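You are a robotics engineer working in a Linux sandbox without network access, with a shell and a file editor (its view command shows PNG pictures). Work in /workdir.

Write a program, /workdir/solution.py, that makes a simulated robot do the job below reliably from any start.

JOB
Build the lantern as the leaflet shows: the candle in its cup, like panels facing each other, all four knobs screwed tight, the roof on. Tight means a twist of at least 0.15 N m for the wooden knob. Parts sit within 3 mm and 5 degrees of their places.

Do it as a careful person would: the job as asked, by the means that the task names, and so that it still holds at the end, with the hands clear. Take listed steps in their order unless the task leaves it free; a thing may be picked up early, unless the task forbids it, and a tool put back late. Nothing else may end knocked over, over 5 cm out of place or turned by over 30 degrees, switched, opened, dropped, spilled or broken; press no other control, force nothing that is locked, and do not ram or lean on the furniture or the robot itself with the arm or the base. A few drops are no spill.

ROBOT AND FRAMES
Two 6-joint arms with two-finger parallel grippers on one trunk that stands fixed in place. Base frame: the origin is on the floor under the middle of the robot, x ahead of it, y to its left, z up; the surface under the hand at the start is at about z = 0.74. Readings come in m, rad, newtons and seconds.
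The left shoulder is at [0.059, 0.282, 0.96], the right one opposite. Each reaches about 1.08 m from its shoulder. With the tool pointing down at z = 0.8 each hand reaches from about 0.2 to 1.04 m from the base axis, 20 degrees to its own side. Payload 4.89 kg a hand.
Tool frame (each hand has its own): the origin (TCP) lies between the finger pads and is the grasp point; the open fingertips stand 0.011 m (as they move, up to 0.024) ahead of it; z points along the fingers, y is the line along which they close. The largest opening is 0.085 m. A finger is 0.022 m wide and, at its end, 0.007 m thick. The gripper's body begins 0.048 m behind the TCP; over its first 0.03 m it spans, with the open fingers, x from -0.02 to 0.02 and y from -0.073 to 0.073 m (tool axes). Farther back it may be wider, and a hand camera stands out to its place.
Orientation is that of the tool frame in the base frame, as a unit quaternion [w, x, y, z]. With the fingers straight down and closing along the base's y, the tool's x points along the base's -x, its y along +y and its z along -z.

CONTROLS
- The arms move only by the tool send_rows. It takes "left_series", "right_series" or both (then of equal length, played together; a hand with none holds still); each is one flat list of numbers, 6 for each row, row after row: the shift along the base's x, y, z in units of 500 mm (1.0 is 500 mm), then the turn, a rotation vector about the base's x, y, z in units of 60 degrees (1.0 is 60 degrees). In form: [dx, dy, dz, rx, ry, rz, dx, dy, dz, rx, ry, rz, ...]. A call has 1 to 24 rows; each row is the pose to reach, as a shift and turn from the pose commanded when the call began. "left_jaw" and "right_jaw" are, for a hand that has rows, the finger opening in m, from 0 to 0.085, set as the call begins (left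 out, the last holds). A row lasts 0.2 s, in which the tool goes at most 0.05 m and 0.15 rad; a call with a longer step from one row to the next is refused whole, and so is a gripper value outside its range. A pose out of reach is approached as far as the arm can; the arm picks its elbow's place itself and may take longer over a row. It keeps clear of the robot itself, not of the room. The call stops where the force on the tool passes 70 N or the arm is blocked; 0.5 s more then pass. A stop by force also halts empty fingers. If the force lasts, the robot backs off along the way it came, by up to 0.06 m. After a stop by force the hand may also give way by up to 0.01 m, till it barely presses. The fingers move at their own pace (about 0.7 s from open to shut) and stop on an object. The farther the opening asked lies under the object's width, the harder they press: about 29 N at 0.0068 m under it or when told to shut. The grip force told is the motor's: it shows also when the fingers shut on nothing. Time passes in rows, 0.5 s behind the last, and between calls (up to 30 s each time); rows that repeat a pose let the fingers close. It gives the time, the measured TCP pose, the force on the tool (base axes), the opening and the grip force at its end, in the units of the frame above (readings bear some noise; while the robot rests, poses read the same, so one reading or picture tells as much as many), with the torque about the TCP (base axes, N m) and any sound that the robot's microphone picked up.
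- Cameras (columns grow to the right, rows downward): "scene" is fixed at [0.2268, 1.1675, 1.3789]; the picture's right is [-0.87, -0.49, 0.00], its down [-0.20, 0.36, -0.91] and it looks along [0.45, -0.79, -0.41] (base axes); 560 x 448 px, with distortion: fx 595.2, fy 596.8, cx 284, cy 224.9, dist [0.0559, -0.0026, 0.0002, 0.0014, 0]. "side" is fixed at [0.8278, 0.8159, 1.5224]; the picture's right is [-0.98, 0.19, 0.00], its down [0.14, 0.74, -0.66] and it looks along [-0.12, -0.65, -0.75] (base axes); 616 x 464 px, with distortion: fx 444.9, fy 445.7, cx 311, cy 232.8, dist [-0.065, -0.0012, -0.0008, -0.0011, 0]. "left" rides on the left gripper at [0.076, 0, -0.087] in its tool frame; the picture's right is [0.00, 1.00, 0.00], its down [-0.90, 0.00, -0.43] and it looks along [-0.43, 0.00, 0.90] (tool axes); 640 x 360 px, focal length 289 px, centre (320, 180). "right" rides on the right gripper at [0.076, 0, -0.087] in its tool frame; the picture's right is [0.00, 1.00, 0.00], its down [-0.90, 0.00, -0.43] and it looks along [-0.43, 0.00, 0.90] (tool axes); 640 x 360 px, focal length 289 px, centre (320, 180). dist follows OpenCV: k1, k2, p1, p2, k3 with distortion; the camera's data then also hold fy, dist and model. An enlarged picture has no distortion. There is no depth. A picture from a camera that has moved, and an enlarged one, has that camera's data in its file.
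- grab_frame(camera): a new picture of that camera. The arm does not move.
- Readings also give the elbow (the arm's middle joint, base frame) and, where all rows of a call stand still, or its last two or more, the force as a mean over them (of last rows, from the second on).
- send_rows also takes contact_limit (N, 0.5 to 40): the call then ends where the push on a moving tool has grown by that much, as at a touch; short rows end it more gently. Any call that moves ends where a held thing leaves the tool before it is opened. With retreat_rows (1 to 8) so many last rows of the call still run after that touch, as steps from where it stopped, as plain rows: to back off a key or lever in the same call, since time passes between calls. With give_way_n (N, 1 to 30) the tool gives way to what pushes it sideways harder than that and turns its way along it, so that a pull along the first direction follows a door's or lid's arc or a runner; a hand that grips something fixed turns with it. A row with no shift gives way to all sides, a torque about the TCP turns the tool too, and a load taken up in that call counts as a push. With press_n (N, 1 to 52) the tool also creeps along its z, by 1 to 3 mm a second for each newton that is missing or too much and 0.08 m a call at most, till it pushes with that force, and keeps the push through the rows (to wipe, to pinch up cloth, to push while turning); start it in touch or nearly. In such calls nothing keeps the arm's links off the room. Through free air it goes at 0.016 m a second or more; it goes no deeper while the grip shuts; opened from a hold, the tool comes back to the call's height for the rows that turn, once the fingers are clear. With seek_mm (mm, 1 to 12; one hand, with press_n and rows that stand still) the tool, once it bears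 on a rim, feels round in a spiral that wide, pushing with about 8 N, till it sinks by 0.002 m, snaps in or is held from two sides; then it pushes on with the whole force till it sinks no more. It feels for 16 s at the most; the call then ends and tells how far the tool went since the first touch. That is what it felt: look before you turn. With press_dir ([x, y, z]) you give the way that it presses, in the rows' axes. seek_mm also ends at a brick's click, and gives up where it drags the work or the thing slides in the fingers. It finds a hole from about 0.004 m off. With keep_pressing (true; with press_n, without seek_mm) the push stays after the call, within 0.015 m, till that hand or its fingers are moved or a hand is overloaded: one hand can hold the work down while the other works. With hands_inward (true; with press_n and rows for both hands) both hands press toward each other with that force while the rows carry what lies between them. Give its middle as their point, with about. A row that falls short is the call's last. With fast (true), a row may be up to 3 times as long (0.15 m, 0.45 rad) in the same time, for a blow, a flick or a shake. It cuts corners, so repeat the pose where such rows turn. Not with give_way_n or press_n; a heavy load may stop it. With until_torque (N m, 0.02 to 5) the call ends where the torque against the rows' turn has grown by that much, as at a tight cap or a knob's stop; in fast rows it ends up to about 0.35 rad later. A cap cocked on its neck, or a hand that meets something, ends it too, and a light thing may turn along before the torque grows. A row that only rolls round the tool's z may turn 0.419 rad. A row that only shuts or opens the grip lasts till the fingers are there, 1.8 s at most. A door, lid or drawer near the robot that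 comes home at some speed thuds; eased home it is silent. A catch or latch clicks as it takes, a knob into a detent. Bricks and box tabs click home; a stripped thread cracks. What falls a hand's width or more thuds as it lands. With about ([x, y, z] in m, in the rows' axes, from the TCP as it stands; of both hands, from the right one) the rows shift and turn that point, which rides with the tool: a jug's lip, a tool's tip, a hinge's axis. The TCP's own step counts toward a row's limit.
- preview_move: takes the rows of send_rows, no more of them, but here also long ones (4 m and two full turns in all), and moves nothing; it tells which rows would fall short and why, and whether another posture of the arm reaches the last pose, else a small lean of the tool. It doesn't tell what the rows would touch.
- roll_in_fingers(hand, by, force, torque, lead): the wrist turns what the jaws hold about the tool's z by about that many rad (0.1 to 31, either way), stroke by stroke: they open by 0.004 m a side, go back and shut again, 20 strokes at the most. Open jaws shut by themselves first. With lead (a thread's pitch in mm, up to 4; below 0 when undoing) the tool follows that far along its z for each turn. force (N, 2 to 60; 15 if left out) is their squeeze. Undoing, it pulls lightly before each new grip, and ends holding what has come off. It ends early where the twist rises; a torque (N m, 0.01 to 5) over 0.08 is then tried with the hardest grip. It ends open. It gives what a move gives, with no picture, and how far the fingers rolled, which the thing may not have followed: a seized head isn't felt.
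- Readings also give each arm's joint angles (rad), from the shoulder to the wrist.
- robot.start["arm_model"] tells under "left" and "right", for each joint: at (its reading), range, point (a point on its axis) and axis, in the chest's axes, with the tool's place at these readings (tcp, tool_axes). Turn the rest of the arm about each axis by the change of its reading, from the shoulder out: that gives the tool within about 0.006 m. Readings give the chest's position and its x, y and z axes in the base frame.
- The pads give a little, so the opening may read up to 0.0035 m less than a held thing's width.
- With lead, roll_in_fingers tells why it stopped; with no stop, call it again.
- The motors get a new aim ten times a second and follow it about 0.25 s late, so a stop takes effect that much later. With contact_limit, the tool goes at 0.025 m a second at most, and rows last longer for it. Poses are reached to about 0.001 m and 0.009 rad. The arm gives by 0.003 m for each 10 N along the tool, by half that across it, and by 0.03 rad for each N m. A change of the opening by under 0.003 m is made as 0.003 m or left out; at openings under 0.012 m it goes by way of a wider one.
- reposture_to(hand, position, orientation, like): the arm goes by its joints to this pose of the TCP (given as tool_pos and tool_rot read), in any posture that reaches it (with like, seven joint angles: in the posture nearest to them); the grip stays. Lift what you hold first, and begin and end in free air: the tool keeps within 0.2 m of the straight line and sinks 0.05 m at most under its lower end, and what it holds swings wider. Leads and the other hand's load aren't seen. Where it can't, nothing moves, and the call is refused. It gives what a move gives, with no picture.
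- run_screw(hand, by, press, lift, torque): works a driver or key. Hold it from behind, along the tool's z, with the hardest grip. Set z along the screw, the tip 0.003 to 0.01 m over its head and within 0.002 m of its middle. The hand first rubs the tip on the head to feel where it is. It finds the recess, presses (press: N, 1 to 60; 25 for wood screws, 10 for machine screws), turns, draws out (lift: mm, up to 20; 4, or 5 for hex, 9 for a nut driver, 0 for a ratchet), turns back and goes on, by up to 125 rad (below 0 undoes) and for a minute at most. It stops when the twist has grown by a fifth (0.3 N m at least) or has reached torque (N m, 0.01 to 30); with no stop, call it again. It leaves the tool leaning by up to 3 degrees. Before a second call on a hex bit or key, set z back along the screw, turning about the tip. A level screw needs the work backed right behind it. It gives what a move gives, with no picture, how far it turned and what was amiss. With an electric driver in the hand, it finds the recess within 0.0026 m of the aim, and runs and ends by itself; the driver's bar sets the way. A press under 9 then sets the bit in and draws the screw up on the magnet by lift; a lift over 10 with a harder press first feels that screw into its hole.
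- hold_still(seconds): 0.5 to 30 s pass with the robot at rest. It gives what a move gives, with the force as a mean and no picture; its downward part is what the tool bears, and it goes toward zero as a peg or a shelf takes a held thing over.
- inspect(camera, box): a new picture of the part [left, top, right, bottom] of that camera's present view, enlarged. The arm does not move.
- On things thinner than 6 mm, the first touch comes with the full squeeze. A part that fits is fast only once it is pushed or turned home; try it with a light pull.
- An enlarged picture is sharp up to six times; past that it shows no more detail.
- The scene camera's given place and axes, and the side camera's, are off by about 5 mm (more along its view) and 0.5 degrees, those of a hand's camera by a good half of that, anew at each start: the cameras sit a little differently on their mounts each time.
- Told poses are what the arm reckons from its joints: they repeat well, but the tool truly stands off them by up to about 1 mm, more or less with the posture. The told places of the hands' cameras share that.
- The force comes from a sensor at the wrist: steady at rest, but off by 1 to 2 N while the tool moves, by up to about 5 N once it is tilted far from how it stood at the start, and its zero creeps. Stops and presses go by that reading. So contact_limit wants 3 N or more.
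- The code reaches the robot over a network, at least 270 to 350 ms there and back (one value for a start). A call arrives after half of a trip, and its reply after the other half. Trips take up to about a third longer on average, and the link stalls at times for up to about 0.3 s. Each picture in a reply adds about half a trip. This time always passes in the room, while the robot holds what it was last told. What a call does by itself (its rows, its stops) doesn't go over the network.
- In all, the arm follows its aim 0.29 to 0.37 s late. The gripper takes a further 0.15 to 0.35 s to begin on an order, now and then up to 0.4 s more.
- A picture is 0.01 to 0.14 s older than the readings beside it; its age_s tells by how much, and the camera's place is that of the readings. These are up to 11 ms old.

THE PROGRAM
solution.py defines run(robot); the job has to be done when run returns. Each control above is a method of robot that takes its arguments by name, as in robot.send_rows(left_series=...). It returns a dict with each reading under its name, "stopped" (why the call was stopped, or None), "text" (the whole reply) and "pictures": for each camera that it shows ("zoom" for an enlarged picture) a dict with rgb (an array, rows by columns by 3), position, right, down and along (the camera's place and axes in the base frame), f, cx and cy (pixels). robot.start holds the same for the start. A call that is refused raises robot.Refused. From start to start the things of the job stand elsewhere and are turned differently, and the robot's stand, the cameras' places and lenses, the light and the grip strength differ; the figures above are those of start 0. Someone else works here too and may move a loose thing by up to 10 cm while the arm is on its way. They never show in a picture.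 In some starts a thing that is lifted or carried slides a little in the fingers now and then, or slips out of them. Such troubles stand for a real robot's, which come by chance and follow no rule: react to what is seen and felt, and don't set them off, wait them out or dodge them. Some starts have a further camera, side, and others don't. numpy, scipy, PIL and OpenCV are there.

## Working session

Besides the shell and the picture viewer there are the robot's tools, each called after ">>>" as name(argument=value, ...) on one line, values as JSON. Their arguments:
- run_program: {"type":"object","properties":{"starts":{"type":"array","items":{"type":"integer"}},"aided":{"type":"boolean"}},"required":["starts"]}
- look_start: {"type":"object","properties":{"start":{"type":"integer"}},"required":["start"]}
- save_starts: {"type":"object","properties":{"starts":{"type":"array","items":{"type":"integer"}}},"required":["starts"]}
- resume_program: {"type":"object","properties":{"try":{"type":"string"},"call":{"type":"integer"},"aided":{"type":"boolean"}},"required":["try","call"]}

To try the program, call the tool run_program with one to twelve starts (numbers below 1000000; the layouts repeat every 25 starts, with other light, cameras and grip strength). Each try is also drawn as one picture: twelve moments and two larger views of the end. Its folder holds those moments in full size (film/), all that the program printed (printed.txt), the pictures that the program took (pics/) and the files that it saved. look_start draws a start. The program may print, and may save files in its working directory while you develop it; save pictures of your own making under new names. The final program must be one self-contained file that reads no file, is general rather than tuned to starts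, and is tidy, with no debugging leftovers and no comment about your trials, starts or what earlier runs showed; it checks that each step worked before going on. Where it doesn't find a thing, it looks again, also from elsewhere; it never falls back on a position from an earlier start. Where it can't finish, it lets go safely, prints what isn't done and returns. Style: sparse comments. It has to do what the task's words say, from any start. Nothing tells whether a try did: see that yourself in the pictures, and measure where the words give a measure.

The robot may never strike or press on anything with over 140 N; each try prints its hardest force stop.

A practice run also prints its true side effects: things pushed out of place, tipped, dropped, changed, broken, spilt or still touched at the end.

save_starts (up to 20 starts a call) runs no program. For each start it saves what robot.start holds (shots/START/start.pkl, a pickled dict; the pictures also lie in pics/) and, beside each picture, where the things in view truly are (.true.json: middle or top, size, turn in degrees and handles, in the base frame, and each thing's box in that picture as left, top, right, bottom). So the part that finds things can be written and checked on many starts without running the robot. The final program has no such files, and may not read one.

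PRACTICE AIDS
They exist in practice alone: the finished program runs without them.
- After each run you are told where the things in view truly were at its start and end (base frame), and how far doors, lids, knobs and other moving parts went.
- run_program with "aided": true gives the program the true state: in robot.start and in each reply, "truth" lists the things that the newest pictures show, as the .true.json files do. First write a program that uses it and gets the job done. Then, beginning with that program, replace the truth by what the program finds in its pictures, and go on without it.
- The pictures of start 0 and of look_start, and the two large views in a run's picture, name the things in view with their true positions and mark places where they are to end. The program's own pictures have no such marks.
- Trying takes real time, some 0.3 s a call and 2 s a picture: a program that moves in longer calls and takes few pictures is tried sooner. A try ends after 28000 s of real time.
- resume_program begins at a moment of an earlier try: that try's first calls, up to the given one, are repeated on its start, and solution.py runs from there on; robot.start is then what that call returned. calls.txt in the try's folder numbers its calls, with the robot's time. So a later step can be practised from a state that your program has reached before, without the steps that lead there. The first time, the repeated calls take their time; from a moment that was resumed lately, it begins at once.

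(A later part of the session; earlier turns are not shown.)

```bash
cd /workdir && wc -l src/*.py && cat src/d_search.py
```

```text
   234 src/a_geometry.py
   215 src/b_parts.py
   292 src/c_vision.py
   172 src/d_search.py
   165 src/e_arm.py
   354 src/f_plan.py
   683 src/g_job.py
  2115 total


# ---------------------------------------------------------------- finding things

CELL = 3 * MM
CELLS = np.dstack(np.meshgrid(np.arange(0.45, 1.35, CELL), np.arange(-0.9, 0.9, CELL), [TABLE], indexing="ij"))
TINT_AXES = np.array([[1, 1, 1], [3, 0, -3], [-1.5, 3, -1.5]]) / 3
TINT_SPREAD = np.array([0.35, 0.07, 0.04])
CUBE = box(*[(0, -1, 1)] * 3)


def likeness(view, kind, rgb):
    if kind.colour is None:
        return 1.0
    return np.exp(-0.5 * norm(((tint(rgb) - view.bare[1]) @ TINT_AXES.T - kind.colour) / TINT_SPREAD) ** 2)


def colour_match(views, kind, T, others):
    """How well the colour inside a shape's outline suits its kind (0 to 1)."""
    shape, shares = kind.role.shape, []
    for view in views:
        points = visible_outline(view, shape, T, others)[0]
        if len(points) > 10:
            pixels = view.project(apply(T, shape.middle + 0.8 * (points - shape.middle)))
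            shares.append(likeness(view, kind, np.median(view.read(pixels), axis=0)))
    return np.median(shares) if shares else 0.0


def score(views, kind, fit, others):
    """How surely a fit shows a thing of this kind, from its edges and its colour."""
    shown = min(1, fit.count / (0.6 * len(kind.shape.points)))
    return fit.quality * shown * np.sqrt(colour_match(views, kind, fit.pose, others))


def footprint(shape, T):
    """The bounding lines of a shape's shadow on the table."""
    return ConvexHull(apply(T, shape.vertices)[:, :2]).equations


def outside(lines, points):
    return (points[..., :2] @ lines[:, :2].T + lines[:, 2]).max(-1)


def clear_views(views, point, others, most=5):
    """The nearest views in which nothing hides this point."""
    def clear(view):
        eye = view.camera[:3, 3]
        return view.lookup(view.free_of_gripper, point) and not any(
            shape.hides(apply(inv(T), eye), apply(inv(T), [point]), 0)[0] for shape, T in in_line(eye, point, 0, others))

    return list(itertools.islice(filter(clear, sorted(views, key=lambda view: -view.scale(point))), most))


def flame_first(views, T, others):
    """The pose of a lying candle, turned end for end if the yellow flame shows at its other end."""
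    end_for_end = site(z=CANDLE_HEIGHT) @ rot_y(np.pi)

    def yellowness(P):
        flame = apply(P, np.outer(CANDLE_HEIGHT + np.array([4, 6, 8]), UP * MM))
        seen = clear_views(views, flame[1], others + [(CANDLE.shape, P @ end_for_end)])
        return np.median([((tint(v.read(v.project(flame))) - v.bare[1]) @ TINT_AXES[1]).max() for v in seen] or 0.2)

    return max(T, T @ end_for_end, key=yellowness)


def narrowed(view, kind, reach, others):
    """The view with only the edges that border on the kind's colour, and the pixels far from that colour.

    Others of the kind don't count."""
    twins = [apply(T, shape.vertices) for shape, T in others if shape is kind.role.shape]
    suits = np.sqrt(likeness(view, kind, view.image / 256)) * view.free_of(twins)
    view = copy.copy(view)
    view.edges = view.edges * cv2.dilate(suits, np.ones((5, 5)))[..., None]
    return view, (ndimage.distance_transform_edt(cv2.erode(suits, np.ones((3, 3))) < 0.5) > reach) * view.free_of_gripper


def attitudes(kind, step):
    """All the ways a kind may lie, a step (m) apart at its rim, in sets that differ only in their heading."""
    shape = kind.shape
    quarter = int(np.ceil(np.pi / 2 * shape.radius / step))
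    spins = 2 * int(np.ceil(shape.period * norm(shape.vertices[:, :2]).max() / step / 2)) or 1
    for pitch in np.arange(1 + quarter * (1 if kind.role in REVERSIBLE else 2)) * np.pi / 2 / quarter:
        turns = np.linspace(0, 2 * np.pi, 1 + int(4 * quarter * np.sin(pitch)), endpoint=False)
        for spin in np.arange(spins) * shape.period / spins:
            rest = kind.resting(rot_y(pitch) @ rot_z(spin))
            yield [rot_z(turn) @ rest for turn in turns]


class Survey:
    """Views of the whole table, where in them it is bare, and for each kind what may be one, with its score."""

    def __init__(self, views):
        self.views = views
        self.candidates = collections.defaultdict(list)
        bare = sum(v.lookup(v.bare[0], CELLS).astype(int) for v in views)
        rows, columns = (np.flatnonzero((bare >= 2).sum(axis) > 0.15 / CELL) for axis in (1, 0))
        self.corners = CELLS[rows[0], columns[0], :2] - 4 * MM, CELLS[rows[-1], columns[-1], :2] + 4 * MM
        self.room = ndimage.distance_transform_edt(bare == 0) * CELL
        self.room[((CELLS[..., :2] < self.corners[0]) | (CELLS[..., :2] > self.corners[1])).any(-1)] = 0

    def spots(self, kind, rest, stride, others):
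        """The cells where a thing may lie: not bare, not taken by another, and of its colour."""
        inner = -footprint(kind.shape, rest)[:, 2].max()
        spots = CELLS[::stride, ::stride][self.room[::stride, ::stride] > 0.8 * inner]
        for other in others:
            spots = spots[outside(footprint(*other), spots) > 0.5 * inner]
        if len(spots) and stride == 1:
            middles = spots + apply(rest, kind.shape.middle)
            suits = [likeness(v, kind, v.read(v.project(middles))) * v.lookup(v.free_of_gripper, middles)
                     for v in self.views]
            spots = spots[np.sort(suits, axis=0)[-2] > 0.3]
        return spots

    def search(self, kind, rests, others, tries):
        """The best fits of a kind in any of these resting poses; each has a score from edges and colour."""
        shape, guesses = kind.shape, []
        for rest, period in rests:
            width = norm(apply(rest, shape.vertices)[:, :2]).max()
            stride = 1 + (width > 0.08) + (width > 0.2)
            spots = self.spots(kind, rest, stride, others)
            tiles = np.floor(spots[:, :2] / (0.04 * stride)) @ [1000, 1]
            turns = np.linspace(0, period, 1 + int(period * width / (1.6 * stride * CELL)), endpoint=False)
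            for tile in np.unique(tiles):
                middle = spots[tiles == tile].mean(0)
                near = clear_views(self.views, middle + apply(rest, shape.middle), others)
                if len(near) > 1:
                    poses = [shift(*middle) @ rot_z(turn) @ rest for turn in turns]
                    T, merit = best_guess(near, shape, poses, spots[tiles == tile] - middle, stride * CELL, others)
                    guesses.append((merit * np.sqrt(colour_match(near, kind, T, others)), T, near,
                                    1.5 * stride * CELL / width * (period > 0)))
        fits = []
        for _, T, near, swing in sorted(guesses, key=lambda guess: -guess[0]):
            if len(fits) < tries and not any(fit.score > 0.4 and gap(shape, T, shape, fit.pose) < -3 * MM for fit in fits):
                if kind is LEAFLET:
                    near, along = self.views, np.outer(np.arange(-0.2, 0.2, 0.004), T[:3, 1])
                    T = best_guess(near, shape, [locate(near, shape, T, 6 * MM, swing).pose], along, 0.006, [])[0]
                fits.append(locate(near, shape, T, 4 * MM, swing, others))
                fits[-1].score = score(near, kind, fits[-1], others)
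        return fits

    def search_near(self, kind, place, others, tries=16):
        """The best fits of a kind round a place, where it may lean on other things or lie on top of them."""
        shape, guesses, fits = kind.shape, [], []
        step = np.clip(shape.radius / 12, 3.5 * MM, 6 * MM)
        tops = {round(apply(T, solid)[:, 2].max(), 2) for body, T in others for solid in body.solids
                if outside(footprint(body, T), place) < 0.09 and body is not LEAFLET.shape}
        middle = np.r_[place[:2], TABLE]
        views = clear_views(self.views, middle + 0.06 * UP, [], 6)
        coloured, masks = zip(*(narrowed(view, kind, 0.4 * shape.radius * view.scale(middle + 0.06 * UP), others)
                                for view in views))
        shifts = np.vstack([grid(0.12, step) + (level - TABLE) * UP for level in tops | {TABLE}])
        shifts = shifts[np.min([body.distance(apply(inv(T), middle + shifts + 0.012 * UP)) for body, T in others], axis=0) > -0.01]
        for rests in attitudes(kind, 2.4 * step):
            middles = middle + shifts + apply(rests[0], shape.middle)
            doubts = sum(view.lookup(mask, middles) for view, mask in zip(views, masks))
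            likely = shifts[doubts <= max(1, doubts.min())]
            T, merit = best_guess(coloured, shape, [shift(*middle) @ rest for rest in rests], likely, step, [], most=70)
            if all(gap(shape, T, *body) > -8 * MM for body in others):
                guesses.append((merit * np.sqrt(colour_match(views, kind, T, others)), T))
        for _, T in sorted(guesses, key=lambda guess: -guess[0])[:tries]:
            views = clear_views(self.views, apply(T, shape.middle), [], 9) or self.views
            for share in (0.7, 0.4, 0.25):
                poses = [spun(T, shape.middle, share * 1.5 * step / shape.radius * turn) for turn in CUBE]
                T = best_guess(views, shape, poses, share * step * box(*[range(-2, 3)] * 3), share * step, others)[0]
            fit = Fit(views, shape, T, PERCHED, others, 2.5 * MM)
            fit.score = score(views, kind, fit, others)
            if kind is FRAME:  # Its sheen hides its colour when it leans.
                fit.score = max(fit.score, fit.quality - 0.32)
            if kind is KNOB and all(gap(shape, fit.pose, *body) > 6 * MM for body in others):
                fit.score *= 0.8
            fits += [fit] * bool(lowest(shape, fit.pose) > TABLE - 5 * MM)
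        return fits
```

```bash
cd /workdir && cat dev/stock.py && cat src/b_parts.py
```

```text
"""stock.py RUN.. : offline take_stock on the first survey"""
exec(open('/workdir/dev/common.py').read()); exec(open('/workdir/dev/debug.py').read()); _D['draw']=False
import re
def first_survey(run):
    P=callpics(run); M={h:MOUNT.copy() for h in HANDS}; ns=sorted(P); V=[]
    log=open(f'/workdir/runs/{run}/log.txt').read(); last=int(re.search(r'#(\d+)   found',log).group(1))
    for h in HANDS:
        z=[n for n in ns if n<=last and 'zoom' in P[n] and h in P[max(k for k in ns if k<n and 'zoom' not in P[k])]][:2]
        calibrate(M[h],[fit_pads([View(loadpic(P[n]),M[h],0.085) for n in z])])
    return [View(loadpic(P[n]),M[P[n].split('_')[-1][:-4]],0.085) for n in ns if n<=last and 'zoom' not in P[n]]
class Robot: start=pickle.load(open('/workdir/shots/0/start.pkl','rb'))
if __name__=='__main__':
  for run in sys.argv[1:]:
    L=[]
    def dbg(*a): L.append(a)
    b=Builder(Robot()); sv=Survey(first_survey(run)); t0=time.time(); miss=b.take_stock(sv); out=''
    for k in (LEAFLET,BASE,FRAME,ROOF,CUP,POST,CANDLE,KNOB):
        f=[a for a in L if a[0]=='  found' and a[1]==k.name]
        ok=[a[-1] for a in f if any(a[2] is t.pose for t in b.scene.things)]
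        no=[a[-1] for a in f if all(norm(a[2][:2,3]-t.pose[:2,3])>0.015 for t in b.scene.all(k))]
        out+=' %s %.2f/%.2f'%(k.name[:4],min(ok+[9]),max(no+[0]))
    print(run[3:],miss,out,'slots',['%.2f'%(a[3]*a[4]**.5) for a in L if a[0]=='  slot'][-4:],_fmt(b.scene.all(RACK)[0].pose),'%.0fs'%(time.time()-t0),flush=True)


# ---------------------------------------------------------------- the gripper and the kit

MOUNT = shift(0.0763, 0, -0.0872) @ rot_y(-25.48 * DEG) @ rot_z(np.pi / 2)


def fingertip(opening):
    """How far the fingertips stand ahead of the tool's origin."""
    return np.sqrt(0.0572 ** 2 - (opening / 2 - 0.005) ** 2) - 0.0327


def finger_solids(opening_mm):
    y, tip = opening_mm / 2, fingertip(opening_mm * MM) / MM
    knuckle = 62 + 8 * (opening_mm / 85) ** 0.5
    finger = [box((-11, 11), (y, y + 7), (tip - 37.5, tip)),
              box((-8, 8), (y + 7, y + 13.5), (tip - 40, tip - 6)),
              np.vstack([box((-14, 14), (y + 3, y + 14), (tip - 39,)), box((-18, 18), (y + 2, y + 34), (tip - 48,)),
                         box((-20, 20), (6, knuckle), (-62 - y / 2, -78 - y / 3))])]
    return finger + [v * [1, -1, 1] for v in finger]


@functools.cache
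def fingers(opening_mm):
    return Shape(finger_solids(opening_mm))


@functools.cache
def gripper(opening_mm):
    """Fingers, palm, wrist and camera in the tool frame."""
    palm = np.vstack([box((-20, 20), (-20, 20), (-48,)), box((-20, 20), (-42, 42), (-75, -100))])
    wrist = np.vstack([ring(39, -99, 12), ring(41, -300, 12)])
    camera = np.vstack([box((64, 99), (-13, 13), (-82, -115)), box((36,), (-6, 6), (-115, -128))])
    return Shape(finger_solids(opening_mm) + [palm, wrist, camera, box((-56, -30), (-15, 15), (-82, -121))])


def make_pads():
    """The edges of the wide open finger pads that the hand's own camera sees."""
    a = np.linspace(0, np.pi / 2, 4)
    corner = np.c_[6.4 + 4.55 * np.cos(a), 0 * a, 5.45 + 4.55 * np.sin(a)]
    rim = np.vstack([(10.95, 0, -27.5), corner, corner[::-1] * [-1, 1, 1], (-10.95, 0, -14)])
    edges = []
    for side in (1, -1):
        face, inner, outer = (rim + [0, side * y, 0] for y in (42.92, 44.64, 49.72))
        edges += loop(face)[4:9] + [inner[:2], outer[:2], (inner[0], outer[0]), (inner[2], outer[2])]
    return Shape([box((-20, 20), (-20, 20), (-200, -160))], edges, spacing=1.2)


PADS = make_pads()

RODS = square(108.2, 0)[:, :2]
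BOARD, ROD_TOP, RACK_DEPTH = 26.0, 150.0, 18.0
CANDLE_HEIGHT, POST_LENGTH, PANEL_HEIGHT, FRAME_HEIGHT = 59.2, 110.0, 105.0, 12.0


def make_base():
    solids = [box((-80, 80), (-80, 80), (0, 2)), box((-78.2, 78.2), (-78.2, 78.2), (2, BOARD))]
    edges = facets(square(156.4, 2), square(156.4, BOARD)) + loop(square(159.4, 0)) + loop(ring(26.8, BOARD))
    cones = []
    for at in RODS:
        solids.append(np.vstack([ring(2.6, BOARD, 12, at), ring(2.6, ROD_TOP, 12, at)]))
        edges += loop(square(25.2, BOARD, at)) + loop(ring(2.3, ROD_TOP, 12, at)) + loop(ring(2.95, 143, 12, at))
        cones += [(*at, 2.6, BOARD, 2.6, 143), (*at, 2.95, 143, 2.95, 149)]
    return Shape(solids, edges, cones, spacing=4)


def make_stub():
    """The end of a rod where it stands out of the top frame."""
    tip = ring(2, 6, 24)
    return Shape([np.vstack([ring(3.07, 0, 24), ring(3.07, 5, 24), tip])], loop(tip),
                 [(0, 0, 3.07, 0, 3.07, 5), (0, 0, 3.07, 5, 2, 6)], spacing=0.4, period=0)


def make_cup():
    edges = loop(ring(26, 0)) + loop(ring(26, 18)) + loop(ring(23.2, 18))
    return Shape([np.vstack([ring(26, 0), ring(26, 18)])], edges, [(0, 0, 26, 0, 26, 18)], period=0)


def make_candle():
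    foot, top = ring(21, 0), ring(20, CANDLE_HEIGHT)
    solids = [np.vstack([foot, ring(21, 58), top]), np.vstack([ring(3, 59, 8), ring(1, 76, 8)])]
    return Shape(solids, loop(foot) + loop(top), [(0, 0, 21, 0, 21, 58), (0, 0, 3.5, 66, 0.8, 76)], period=0)


def make_post():
    section = np.vstack(quarters([(12, -3.6, 0), (7, -3.6, 0), (7, 3.6, 0), (12, 3.6, 0), (12, 12, 0)]))
    solids = [box((-7, 7), (-7, 7), (0, POST_LENGTH))] + quarters(box((3.6, 12), (3.6, 12), (0, POST_LENGTH)))
    bores = loop(ring(3.67, 0, 16)) + loop(ring(3.67, POST_LENGTH, 16))
    return Shape(solids, facets(section, section + [0, 0, POST_LENGTH]) + bores, spacing=2.5)


def make_panel():
    half = np.array([(44.2, 0, 0), (46.5, 0, 2.3), (46.5, 0, PANEL_HEIGHT - 2.3), (44.2, 0, PANEL_HEIGHT)])
    layers = [np.vstack([half, half[::-1] * [-1, 1, 1]]) + [0, y, 0] for y in np.linspace(-3, 3, 9)]
    across = [edge for a, b in zip(layers[1:-2], layers[2:-1]) for edge in zip(a, b)]
    return Shape([np.vstack(layers[::8])], loop(layers[0]) + loop(layers[8]) + across, spacing=7, period=180)


def make_open_panel(windows, passage):
    """A panel with a passage for a finger, and its windows: only those of the near face show, and not edge on."""
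    plain = make_panel()
    edges = [(a, b) for window in windows for side in (1, -1) for y in (3, -3)
             for a, b in loop(np.array([(side * x, y, z) for x, z in window])) if a[0] or b[0]]
    seen = Shape([plain.vertices / MM], edges, spacing=5)
    outer = np.abs(plain.tangents[:, 1]) < 0.5
    seen.points = np.vstack([seen.points, plain.points[outer]])
    seen.tangents = np.vstack([seen.tangents, plain.tangents[outer]])
    level = np.mean(passage, axis=0)[1]
    below = [(31, 0)] + [(x, z) for x, z in passage if z < level + 1]
    above = [(31, PANEL_HEIGHT)] + [(x, z) for x, z in passage if z > level - 1]
    shape = Shape([box(xs, (-3, 3), (0, PANEL_HEIGHT)) for xs in ((-46.5, -31), (31, 46.5))]
                  + [np.vstack([box((-x, x), (-3, 3), [z]) for x, z in half]) for half in (below, above)], period=180)
    shape.points = seen.points[::2]
    shape.outline = lambda eye: (seen if abs(eye[1]) > 0.2 * norm(eye - plain.middle) else plain).outline(eye)
    return shape


def make_frame():
    edges = facets(square(150, 0), square(150, FRAME_HEIGHT)) + facets(square(66, 0), square(66, FRAME_HEIGHT))
    edges += sum((loop(ring(3.65, FRAME_HEIGHT, 12, at)) for at in RODS), [])
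    return Shape(quarters(box((33, 75), (-75, 75), (0, FRAME_HEIGHT))), edges, spacing=4)


def make_knob():
    rings = [ring(r, z, 8) for r, z in ((9, 0), (13.5, 6), (13.5, 19), (7, 26))]
    return Shape([np.vstack(rings)], facets(*rings) + loop(ring(3.3, 0, 24)), spacing=2, period=45)


def make_roof():
    rings = [square(76, 7), square(76, 11), square(22, 37)]
    finial = np.vstack([ring(11, 45), ring(11, 59), ring(7, 62)])
    return Shape([np.vstack(rings), finial, box((-32, 32), (-32, 32), (0, 7))], facets(*rings) + loop(ring(11, 45)),
                 [(0, 0, 11, 45, 11, 57), (0, 0, 6, 37, 6, 45)])


def make_rack():
    rings = [box((-84.5,), (-56, 56), (z,)).tolist() + box((84.5,), (56, -56), (z,)).tolist() for z in (0, 24)]
    rings = np.array(rings)
    return Shape([np.vstack(rings), box((-107, 107), (-12, 12), (0, 6))], facets(*rings), spacing=4, period=180)


def make_leaflet():
    sheet = np.array([(-74, -210, 0), (-74, 210, 0), (74, 210, 257), (74, -210, 257)])
    return Shape([np.vstack([sheet, sheet[2:] * [1, 1, 0]])], loop(sheet), spacing=8, period=360)


class Kind:
    """A sort of thing. Its colour is given against the table's; its sites are poses whose y the jaws close along.

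    The hand's camera has to stay sight (mm) away from its axis to tell how it is held. Tipped are the ways in which it
    may lie, the first with its top toward the robot. A kind with a role is another form of that kind."""

    def __init__(self, name, shape, colour, count=1, width=0.0, sites=(), bites=(), sight=0.0, tipped=(), role=None):
        self.name, self.shape, self.colour, self.count, self.width = name, shape, colour, count, width * MM
        self.role = role or self
        self.turns = np.array([rot_z(a) for a in np.arange(0, 6.28, shape.period or 15 * DEG)])
        self.upright = [(np.eye(4), shape.period)] * (role is None)
        self.tipped = [(self.resting(T), shape.period if T[2, 2] < -0.9 else 2 * np.pi) for T in tipped]
        grasps, costs = [], []
        for turn, (rank, site), flip, tilt, (shallow, bite) in itertools.product(
                self.turns, enumerate(sites), (0, np.pi), np.arange(48) * 7.5 * DEG, enumerate(bites)):
            grasp = turn @ site @ rot_y(tilt) @ rot_z(flip) @ shift(z=bite * MM - fingertip(self.width))
            if norm((grasp @ MOUNT)[:2, 3]) >= sight * MM:
                grasps.append(grasp)
                costs.append(0.1 * rank + 0.3 * shallow)
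        single = np.unique(np.round(grasps, 4) + 0.0, axis=0, return_index=True)[1]
        self.grasps, self.costs = np.array(grasps)[single], np.array(costs)[single]

    def resting(self, T):
        x, y, _ = apply(T, self.shape.middle)
        return shift(-x, -y, -lowest(self.shape, T)) @ T


def site(x=0.0, y=0.0, z=0.0):
    return shift(x * MM, y * MM, z * MM)


ON_SIDE = rot_y(-np.pi / 2)
LEAFLET = Kind("leaflet", make_leaflet(), (0.0, -0.13, -0.02))
RACK = Kind("rack", make_rack(), None)
BASE = Kind("base", make_base(), (-0.79, 0.17, -0.04), 1, 5.3,
            [site(*RODS[0], 128) @ rot_z(turn * DEG) for turn in (45, 75, 15, 135, 105, -15)], [18])
CUP = Kind("cup", make_cup(), (-0.35, -0.2, -0.03), 1, 52, [site(z=10)], [4.5, 2, -0.5])
CANDLE = Kind("candle", make_candle(), (0.04, 0.03, 0.01), 1, 42, [site(z=42)], [13, 6], tipped=[ON_SIDE])
POST = Kind("post", make_post(), (-0.19, -0.07, -0.02), 4, 24, [site(z=94)], [14, 7, 3], tipped=[ON_SIDE])
PANELS = [Kind(name, make_panel(), colour, 2, 6, [site(x, 0, 96) for x in (0, 18, -18)], [12, 6], 70)
          for name, colour in (("arched panel", (-1.1, -0.1, -0.03)), ("crossed panel", (-0.68, -0.03, 0.12)))]
ARCHED, CROSSED = PANELS
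ARCHES = [[(2.7, 12.5), (31, 12.5), (31, 45.8), (2.7, 45.8)], [(2.7, 51.3), (30.5, 51.3), (25.5, 68), (15, 82.5), (2.7, 91.5)]]
CROSS = [[(31, 18.3), (31, 86.7), (4.2, 52.5)], [(27, 92.5), (0, 57.8), (0, 92.5)], [(27, 12.5), (0, 47.2), (0, 12.5)]]
# A flat panel is taken across its border; the high site keeps a leaning finger's lower corner in the middle of a window.
FLAT = {kind: Kind(kind.name, shape, colour, 2, 15.5, [site(38.75, 20, z) @ rot_z(np.pi / 2)],
                   [21, 18.3, 15.5], tipped=[ON_SIDE @ rot_z(-np.pi / 2)], role=kind)
        for kind, shape, colour, z in (
            (ARCHED, make_open_panel(ARCHES, ARCHES[0]), (-0.8, -0.15, -0.03), 29),
            (CROSSED, make_open_panel(CROSS, [(31, 14), (31, 91), (1, 52.5)]), (-0.3, -0.09, 0.13), 52.5))}
ASKEW = {kind: Kind(kind.name, FLAT[kind].shape, np.add(kind.colour, FLAT[kind].colour) / 2, 2, 6,
                    [site(x, 0, z) for x, z in ((0, 96), (38, 52.5), (38, 96), (38, 9), (0, 9))],
                    [12, 6], tipped=[ON_SIDE], role=kind) for kind in PANELS}
FRAME = Kind("top frame", make_frame(), (-0.65, 0.2, -0.04), 1, 42, [site(x, 54, 6) for x in (0, 10, -10)],
             [4.4, 3, 1.5, 0, -1.5])
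KNOB = Kind("knob", make_knob(), (-0.06, 0.2, 0.03), 4, 25,
            [site(z=12) @ rot_x(turn * DEG) for turn in (0, 90, 22, -22, 68, -68, 45, -45)] + [site(z=12) @ rot_z(22 * DEG)],
            [8.5, 5, 2], tipped=[ON_SIDE, rot_y(np.pi)])
ROOF = Kind("roof", make_roof(), (-0.2, -0.17, -0.03), 1, 22,
            [site(z=54) @ rot_z(turn * DEG) for turn in (0, 15, -15, 30, -30, 45)], [11, 7, 4, 1.5],
            tipped=[rot_y(-119.4 * DEG)])
REVERSIBLE = POST, CROSSED, FRAME
STUB = make_stub()
SLOTS = [site(x, 0, 6) @ rot_z(np.pi / 2) for x in (-63, -21, 21, 63)]
FULL_RACK = Kind("rack", joined([(RACK.shape, np.eye(4))] + [(ARCHED.shape, slot) for slot in SLOTS], 180), None)


def fallen_forms(kind):
    return [FLAT[kind], ASKEW[kind]] if kind in PANELS else [kind]
```

```bash
cd /workdir && cp -r src src_037 && sed -n 1,360p src/g_job.py
```

```text
# ---------------------------------------------------------------- the job

PARKING = np.array([0.45, 0.42, 1.1])
# Where the left hand looks from: x, y, its turn and its forward tilt in degrees.
LOOKOUTS = ((0.62, 0.40, 0, 0), (0.80, 0.50, -70, 0), (0.80, 0.30, -70, 0), (0.77, 0.10, -70, 0), (0.78, 0.12, 0, 35),
            (0.77, 0.05, 70, 0), (0.80, 0.25, 70, 0), (0.82, 0.45, 70, 0), (0.80, 0.42, -20, 35))
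SLID = np.array([0.004, 0.002, 0.008, 0.01, 0.01, 0.02])
SWUNG = np.array([0.008, 0.002, 0.008, 0.02, 0.08, 0.02])
IN_PLACE = np.array([0.001, 0.001, 0.0006, 0.002, 0.002, 0.01])
SEATED = np.array([0.002, 0.002, 0.003, 0.01, 0.01, 0.05])
TIGHT, THREAD_PITCH, KNOB_HOLD = 0.25, 1.0, 0.031
CERTAIN, SURE, LIKELY = 0.45, 0.36, 0.26
SETBACKS = 6
UPRIGHT = np.array([rot_z(turn * DEG) for turn in range(0, 360, 15)])

POST_FOOT = BOARD - 4
FRAME_FOOT = POST_FOOT + POST_LENGTH
FRAME_TOP = FRAME_FOOT + FRAME_HEIGHT
SIDES = [rot_z(k * np.pi / 2) @ site(0, RODS[0, 1], BOARD) for k in range(4)]
# For each kind, in the leaflet's order: its seats in the base's frame, how far above a seat (mm) it meets a rim,
# and the kind that it fits into.
Step = collections.namedtuple("Step", "seats rims host")
STEPS = {CUP: Step([site(z=BOARD - 4)], [4], BASE),
         CANDLE: Step([site(z=BOARD)], [14], CUP),
         POST: Step([site(x, y, POST_FOOT) for x, y in RODS], [ROD_TOP - POST_FOOT, 4], BASE),
         ARCHED: Step(SIDES, [FRAME_FOOT - BOARD], POST),
         CROSSED: Step(SIDES, [FRAME_FOOT - BOARD], POST),
         FRAME: Step([site(z=FRAME_FOOT)], [ROD_TOP - FRAME_FOOT], BASE),
         KNOB: Step([site(x, y, FRAME_TOP) for x, y in RODS], [ROD_TOP - FRAME_TOP], BASE),
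         ROOF: Step([site(z=FRAME_TOP - 7)], [7], FRAME)}
PROBES = sorted(box(range(-2, 3), range(-2, 3), [0]) * MM, key=norm)[:13]
GROOVE_PROBES = box([0], (0, 0.5, -0.5, 1, -1), [0]) * MM


def leeway(rim):
    """How far a part's height may be misjudged before it is unclear on which side of a rim it is."""
    return np.clip(0.6 * rim, 2.4 * MM, 7.5 * MM)


class Blocked(Trouble):
    """No way is found to take a thing."""


class GivingUp(Exception):
    """The job cannot be finished."""


class Builder:
    def __init__(self, robot):
        self.robot = robot
        self.hands = [Hand(robot, name) for name in HANDS]
        self.calibrated = set()
        self.scene = Scene()
        self.rounds = -1
        self.last_seen = []

    # ------------------------------------------------ getting about

    def park(self, hand):
        goal = shift(*PARKING * hand.mirror) @ DOWN
        if norm(goal[:3, 3] - hand.pose[:3, 3]) > 0.02:
            self.drive(hand, goal)

    def drive(self, hand, goal, jaw=None):
        load = (hand.held.shape, hand.grip) if hand.held else None
        opening = hand.opening if jaw is None else max(jaw, hand.opening)
        poses = self.scene.route(hand, hand.pose, goal, opening, self.scene.bodies(hand.held), load,
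                                 careful=bool(load))
        if not poses:
            raise Trouble(f"the {hand.name} hand finds no clear way")
        hand.move(poses, jaw=jaw)

    def travel(self, hand, goal, jaw=None):
        for other in self.hands:
            if other is not hand:
                self.park(other)
        self.drive(hand, goal, jaw)

    # ------------------------------------------------ looking

    def look_round(self, sway):
        views = []
        for hand in self.hands:
            for x, y, turn, tilt in LOOKOUTS:
                self.travel(hand, shift(x - 0.02 * abs(sway), y * hand.side, 1.05)
                            @ rot_z((turn + 25 * sway) * hand.side * DEG) @ rot_y(-tilt * DEG) @ DOWN, WIDE_OPEN)
                views.append(hand.look())
                if hand not in self.calibrated and hand.calibrate():
                    self.calibrated.add(hand)
        return views

    def survey(self):
        """Finds the base and everything that is not built in yet."""
        for _ in range(3):
            self.rounds += 1
            missing = self.take_stock(Survey(self.look_round((self.rounds + 1) % 3 - 1)))
            if not missing:
                return
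            print("Not found yet:", ", ".join(missing))
        for kind in (BASE, RACK, self.due()):
            if kind and not self.scene.loose(kind):
                raise GivingUp(f"the {kind.name} cannot be found")

    def due(self):
        return next((kind for kind in STEPS if len(self.scene.built(kind)) < kind.count), None)

    def take_stock(self, survey):
        """Rebuilds the scene from a survey; gives the names of what is missing."""
        scene = self.scene
        scene.corners = survey.corners if scene.corners is None else scene.corners
        self.last_seen += scene.loose(*STEPS)
        built = scene.built(*STEPS)
        scene.things = scene.all(LEAFLET, RACK) + (scene.all(BASE) + built if built else [])
        if built:
            views = clear_views(survey.views, scene.base.pose[:3, 3], [], 12) or survey.views
            self.measure_lantern(views[::-1][:8], 0.11, 45 * DEG, least=0.2)
        kinds = LEAFLET, BASE, RACK, ARCHED, CROSSED, FRAME, ROOF, CUP, POST, CANDLE, KNOB
        for look, least in ((self.standing, SURE), (self.on_lantern, SURE), (self.toppled, CERTAIN), (self.perched, LIKELY)):
            for kind in filter(scene.lacks, kinds):
                found, survey.candidates[kind] = survey.candidates[kind] + look(survey, kind), []
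                for merit, thing in sorted(found, key=lambda pair: -pair[0]):
                    if scene.lacks(kind) and scene.has_room_for(thing):
                        if merit > least:
                            scene.things.append(thing)
                        else:
                            survey.candidates[kind].append((merit, thing))
                        if merit > 0.1: dbg('  found', kind.name, thing.pose, look.__name__, round(merit, 2))  # dbg
        for candle in scene.loose(CANDLE):
            if candle.fallen:
                candle.pose = flame_first(survey.views, candle.pose, scene.bodies(candle))
        missing = list(filter(scene.lacks, kinds))
        self.last_seen = [thing for thing in self.last_seen if thing.kind in missing]
        return [kind.name for kind in missing]

    def standing(self, survey, kind):
        """Things that may be of this kind and stand as at the start, each with its score."""
        scene = self.scene
        if kind is RACK:
            return [(np.mean([0] + [merit for merit, _ in self.panels_in(survey, fit.pose)]) + 0.1, Thing(kind, fit.pose))
                    for fit in survey.search(FULL_RACK, FULL_RACK.upright, scene.bodies(), 6)]
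        if kind in PANELS:
            return [pair for rack in scene.all(RACK) for pair in self.panels_in(survey, rack.pose) if pair[1].kind is kind]
        return [(fit.score, Thing(kind, fit.pose))
                for fit in survey.search(kind, kind.upright, scene.bodies(), 3 + 2 * scene.lacks(kind))]

    def on_lantern(self, survey, kind):
        """The same for the open seats, if it is this kind's turn."""
        scene, found = self.scene, []
        if scene.all(BASE) and kind is self.due():
            for seat in self.open_seats(kind)[::len(kind.turns)]:
                views = clear_views(survey.views, (scene.base.pose @ seat)[:3, 3] + kind.shape.height * UP, []) or survey.views
                fit, seated = self.fit_seat(views, kind, seat, scene.bodies())
                thing = Thing(kind, fit.pose, PERCHED)
                if seated or kind is KNOB:
                    scene.seat(thing, seat, fit.pose)
                found.append((score(views, kind, fit, scene.bodies()) - 0.08, thing))
        return found

    def toppled(self, survey, kind):
        """The same for things that have fallen on the table."""
        ways = [(form, form.tipped) for form in fallen_forms(kind)] + [(kind, kind.upright)] * (kind in PANELS)
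        return [(fit.score, Thing(form, fit.pose))
                for form, rests in ways for fit in survey.search(form, rests, self.scene.bodies(), 6)]

    def perched(self, survey, kind):
        """The same for things that have come to rest on others, near where they were last or may be now."""
        hints = [lost for lost in self.last_seen[::-1] if lost.kind is kind
                 and all(norm(lost.pose[:3, 3] - twin.pose[:3, 3]) > 0.01 for twin in self.scene.all(kind))][:1]
        hints = [thing for merit, thing in survey.candidates[kind] if hints and thing.spread is RESTING and merit > LIKELY][:1] + hints
        form, found = fallen_forms(kind)[-1], []
        for hint in hints:
            if all(merit < CERTAIN for merit, _ in found):
                fits = survey.search_near(form, apply(hint.pose, hint.shape.middle), self.scene.bodies())
                found += [(fit.score, Thing(form, fit.pose, PERCHED)) for fit in fits]
        return found

    def panels_in(self, survey, rack):
        """For each slot of a rack, the panel that suits it best and its score."""
        found = []
        for slot in SLOTS:
            others = [body for body in self.scene.bodies() if body[0] is not ARCHED.shape and body[0] is not RACK.shape]
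            others += [(RACK.shape, rack)] + [(ARCHED.shape, rack @ other) for other in SLOTS if other is not slot]
            views = clear_views(survey.views, (rack @ slot @ site(z=PANEL_HEIGHT))[:3, 3], others)
            if views:
                fit = locate(views, ARCHED.shape, rack @ slot, 3 * MM, 0, others)
                match, kind = max(((colour_match(views, kind, fit.pose, others), kind) for kind in PANELS),
                                  key=lambda pair: pair[0])
                dbg('  slot', kind.name, fit.pose, round(fit.quality, 2), round(match, 2))  # dbg
                found.append((1.25 * fit.quality * np.sqrt(match), Thing(kind, fit.pose)))
        return found

    def surroundings(self, *without):
        """All that may hide something, held things included."""
        return (self.scene.bodies(*without, *(hand.held for hand in self.hands))
                + [(hand.held.shape, hand.pose @ hand.grip) for hand in self.hands if hand.held])

    def measure(self, views, thing, reach=6 * MM, swing=4 * DEG):
        """Finds a thing anew near where it was; tells how far it was off."""
        others = self.surroundings(thing)
        swing *= bool(thing.shape.period) or thing.fallen
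        fit = locate(views, thing.shape, thing.pose, reach, swing, others, thing.spread)
        for T, swing in thing.lookalikes():
            rival = locate(views, thing.shape, T, reach, swing, others, thing.spread)
            dbg('  flipped', round(fit.quality, 2), round(rival.quality, 2))  # dbg
            fit = rival if rival.quality > 1.08 * fit.quality else fit
        change = offset(thing.pose, fit.pose)
        dbg('  measure', thing.kind.name, fit.pose, change, 'q %.2f n %d' % (fit.quality, fit.count))  # dbg
        dbg_draw('measure', views, [(thing.shape, fit.pose)], others)  # dbg
        if fit.quality < (0.3 if norm(change[:3]) < 2.5 * MM else 0.45) or fit.count < 25:
            raise Trouble(f"the {thing.kind.name} is not where it was")
        self.scene.put(thing, fit.pose)
        return norm(change[:3]) + norm(change[3:]) * max(0.04, thing.shape.radius)

    def measure_lantern(self, views, reach=5 * MM, swing=2 * DEG, slack=0.0, least=0.28):
        """Finds the base anew, with all that is built on it; a shift under slack is put down to a poor view."""
        scene = self.scene
        parts = scene.built(FRAME, KNOB, ROOF) or scene.built(*STEPS)
        whole = joined([(BASE.shape, np.eye(4))] + [(part.shape, part.seat) for part in parts])
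        others = self.surroundings(scene.base, *parts)
        upright = shift(*scene.base.pose[:2, 3], TABLE) @ rot_z(heading(scene.base.pose))
        fit = locate(views, whole, upright, reach, swing, others)
        change = norm(fit.pose[:2, 3] - upright[:2, 3])
        dbg('  lantern', fit.pose, offset(scene.base.pose, fit.pose), 'q %.2f n %d' % (fit.quality, fit.count))  # dbg
        dbg_draw('lantern', views, [(whole, fit.pose)], others)  # dbg
        if fit.quality < least + 0.1 * (change > 2.5 * MM) or fit.count < 25:
            raise Trouble("the lantern is not where it was")
        if change > slack:
            scene.put(scene.base, fit.pose)

    def measure_grip(self, hand, views):
        """Finds how the held thing sits in the fingers."""
        thing, views = hand.held, [view.in_tool() for view in views]
        slid = [Fit(views, thing.shape, shift(x * MM, 0, z * MM) @ hand.grip, SLID, reach=1.2 * MM, prior=hand.grip)
                for x in (-2.3, 0, 2.3) for z in range(-12, 13, 2)]
        fit = max(slid, key=lambda fit: fit.quality - 0.04 * (norm(offset(hand.grip, fit.pose)[:3]) > 2.5 * MM))
        swings = [rot_y(angle * DEG) @ hand.grip for angle in range(-20, 21)]
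        swung = best_guess(views, thing.shape, swings, grid(14 * MM, MM, (1, 0, 0), (0, 0, 1)), MM, [])[0]
        swung = Fit(views, thing.shape, swung, SWUNG)
        if swung.quality > (1.15 if thing.form is thing.kind else 1.02) * fit.quality:
            fit = swung
        dbg('  grip', thing.kind.name, offset(hand.grip, fit.pose), 'q %.2f %.2f n %d' % (fit.quality, swung.quality, fit.count))  # dbg
        dbg_draw('grip', views[::-1], [(thing.shape, fit.pose)], [])  # dbg
        if fit.quality > 0.25:
            hand.grip = fit.pose

    # ------------------------------------------------ taking and setting down

    def close_in(self, hand, thing, grasp, opening):
        """Goes over a thing and looks at it; tells whether it lies as was thought."""
        self.travel(hand, self.scene.standoff(hand, thing, grasp), opening)
        view, swing = hand.look(), 4 * DEG
        if thing.kind is KNOB:
            view, swing = hand.close_up(view, apply(thing.pose, thing.shape.vertices)), thing.shape.period / 2
        return self.measure([view], thing, swing=swing) < 4 * MM

    def take(self, hand, thing, grasp, lift=LIFT):
        """Grips a thing and lifts it; a grasp that fails is shunned from then on."""
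        goal = thing.pose @ grasp
        self.scene.misses.append(goal)
        hand.follow(line(hand.pose, goal, 0.01), contact_limit=6)
        if norm(hand.pose[:3, 3] - goal[:3, 3]) > 5 * MM:
            raise Trouble(f"the fingers met something on their way to the {thing.kind.name}")
        hand.set_jaw(0)
        dbg('  width', hand.opening)  # dbg
        if not -4.5 * MM < hand.opening - thing.form.width < (5 if thing.fallen else 2.5) * MM:
            raise Trouble(f"the fingers did not get the {thing.kind.name}")
        self.scene.misses.pop()
        hand.held, hand.grip = thing, inv(hand.pose) @ thing.pose
        centred = inv(grasp)
        hand.grip = moved(hand.grip, offset(hand.grip, centred) * [0, 1, 0, 1, 0, 1])
        hand.move(line(hand.pose, raised(hand.pose, lift), 0.008))

    def release(self, hand, rise):
        thing = hand.held
        self.scene.put(thing, hand.pose @ hand.grip)
        hand.held = None
        hand.set_jaw(thing.form.width + 0.009)
        if thing.form is not thing.kind:
            hand.move(line(hand.pose, hand.pose @ shift(z=-0.016), 0.005))
        hand.move(line(hand.pose, hand.pulled_in(raised(hand.pose, rise)), 0.02))

    def set_down(self, hand, target, anyhow=False):
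        """Puts the held thing on the table, or a panel back into the rack; anyhow lets go even where it rests too high."""
        thing = hand.held
        rims = [RACK_DEPTH] if thing.kind in PANELS and lowest(thing.shape, target) > TABLE + 3 * MM else []
        self.travel(hand, hand.pulled_in(raised(target @ inv(hand.grip), 0.03 + sum(rims) * MM)))
        self.measure_grip(hand, [hand.look()])
        hand.move(line(hand.pose, raised(target @ inv(hand.grip), 0.022 + sum(rims) * MM), 0.008, 0.04))
        hand.square_up(target @ inv(hand.grip))
        if not self.slide_in(hand, target, rims) and not anyhow:
            raise Trouble(f"the {thing.kind.name} does not come to rest as it should")
        self.release(hand, 0.05)
        self.scene.put(thing, target)
        if not thing.fallen:
            thing.form = thing.kind

    def carry(self, thing, planner):
        """Picks a thing up by the planner's choice, planning anew if a close look shows it lying otherwise."""
        for _ in range(4):
            plan = planner()
            if not plan:
                raise Blocked(f"no way is clear to move the {thing.kind.name}")
            dbg('plan', thing.kind.name, plan.hand.name, thing.pose @ plan.grasp, '->', plan.target @ plan.grasp, round(plan.cost, 2))  # dbg
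            if self.close_in(plan.hand, thing, plan.grasp, plan.opening):
                self.take(plan.hand, thing, plan.grasp)
                return plan
        raise Trouble(f"the {thing.kind.name} is not seen clearly")

    def plan_aside(self, thing, keep_out=(), then=None, rests=UPRIGHT):
        """A transfer to one of the rests at a free place on the table, from which the next transfer can be planned."""
        scene, start = self.scene, thing.pose
        for spot in scene.free_spots(thing, rests[0], self.hands, keep_out):
            plan = scene.plan(self.hands, thing, shift(*spot) @ rests, 0.03, patience=100)
            if plan and then:
                thing.pose = plan.target
                plan = then() and plan
                thing.pose = start
            if plan:
                return plan
        return None

    def plan_righting(self, thing):
        """A transfer that stands a fallen thing up, or else one that lays it ready for that."""
        def standing_up():
            x, y, _ = apply(thing.pose, thing.shape.middle)
            return self.scene.plan(self.hands, thing, shift(x, y, TABLE) @ UPRIGHT, 0.03, patience=50)

        forms = fallen_forms(thing.kind)
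        ways = [(form, None, UPRIGHT) for form in forms]
        ways += [(form, standing_up, rot_z(turn * DEG) @ lying @ form.turns)
                 for turn in (0, 180, 45, -45, 90, -90) for form in forms for lying, _ in form.tipped[:1]]
        poses = [thing.pose] + [thing.end_for_end()] * thing.either_way
        for (thing.form, then, rests), thing.pose in itertools.product(ways, poses):
            plan = self.plan_aside(thing, then=then, rests=rests)
            if plan:
                return plan
        return None

    def turn_over(self, hand):
        """Puts the held post back and lays it down, to be stood up on its other end."""
        post = hand.held
        self.set_down(hand, post.pose)
        crosswise = np.vstack([rot_z(turn * DEG) @ POST.tipped[0][0] @ POST.turns for turn in (90, -90)])
        plan = self.carry(post, lambda: self.plan_aside(post, rests=crosswise))
        self.set_down(plan.hand, plan.target)
        post.pose, post.either_way, post.moves = post.end_for_end(), False, 0

    def make_room(self, thing):
        """Moves aside the nearest part that may be in the fingers' way; tells whether there was one."""
        middle = apply(thing.pose, thing.shape.middle)
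        keep_out = BASE.shape, shift(*middle[:2], TABLE)
        near = [other for other in self.scene.loose(*STEPS) if other is not thing and other.kind not in PANELS
                and gap(*keep_out, other.shape, other.pose) < 0.02]
        for other in sorted(near, key=lambda other: gap(thing.shape, thing.pose, other.shape, other.pose)):
            with contextlib.suppress(Blocked):
                self.move_aside(other, [keep_out])
                return True
        return False
```

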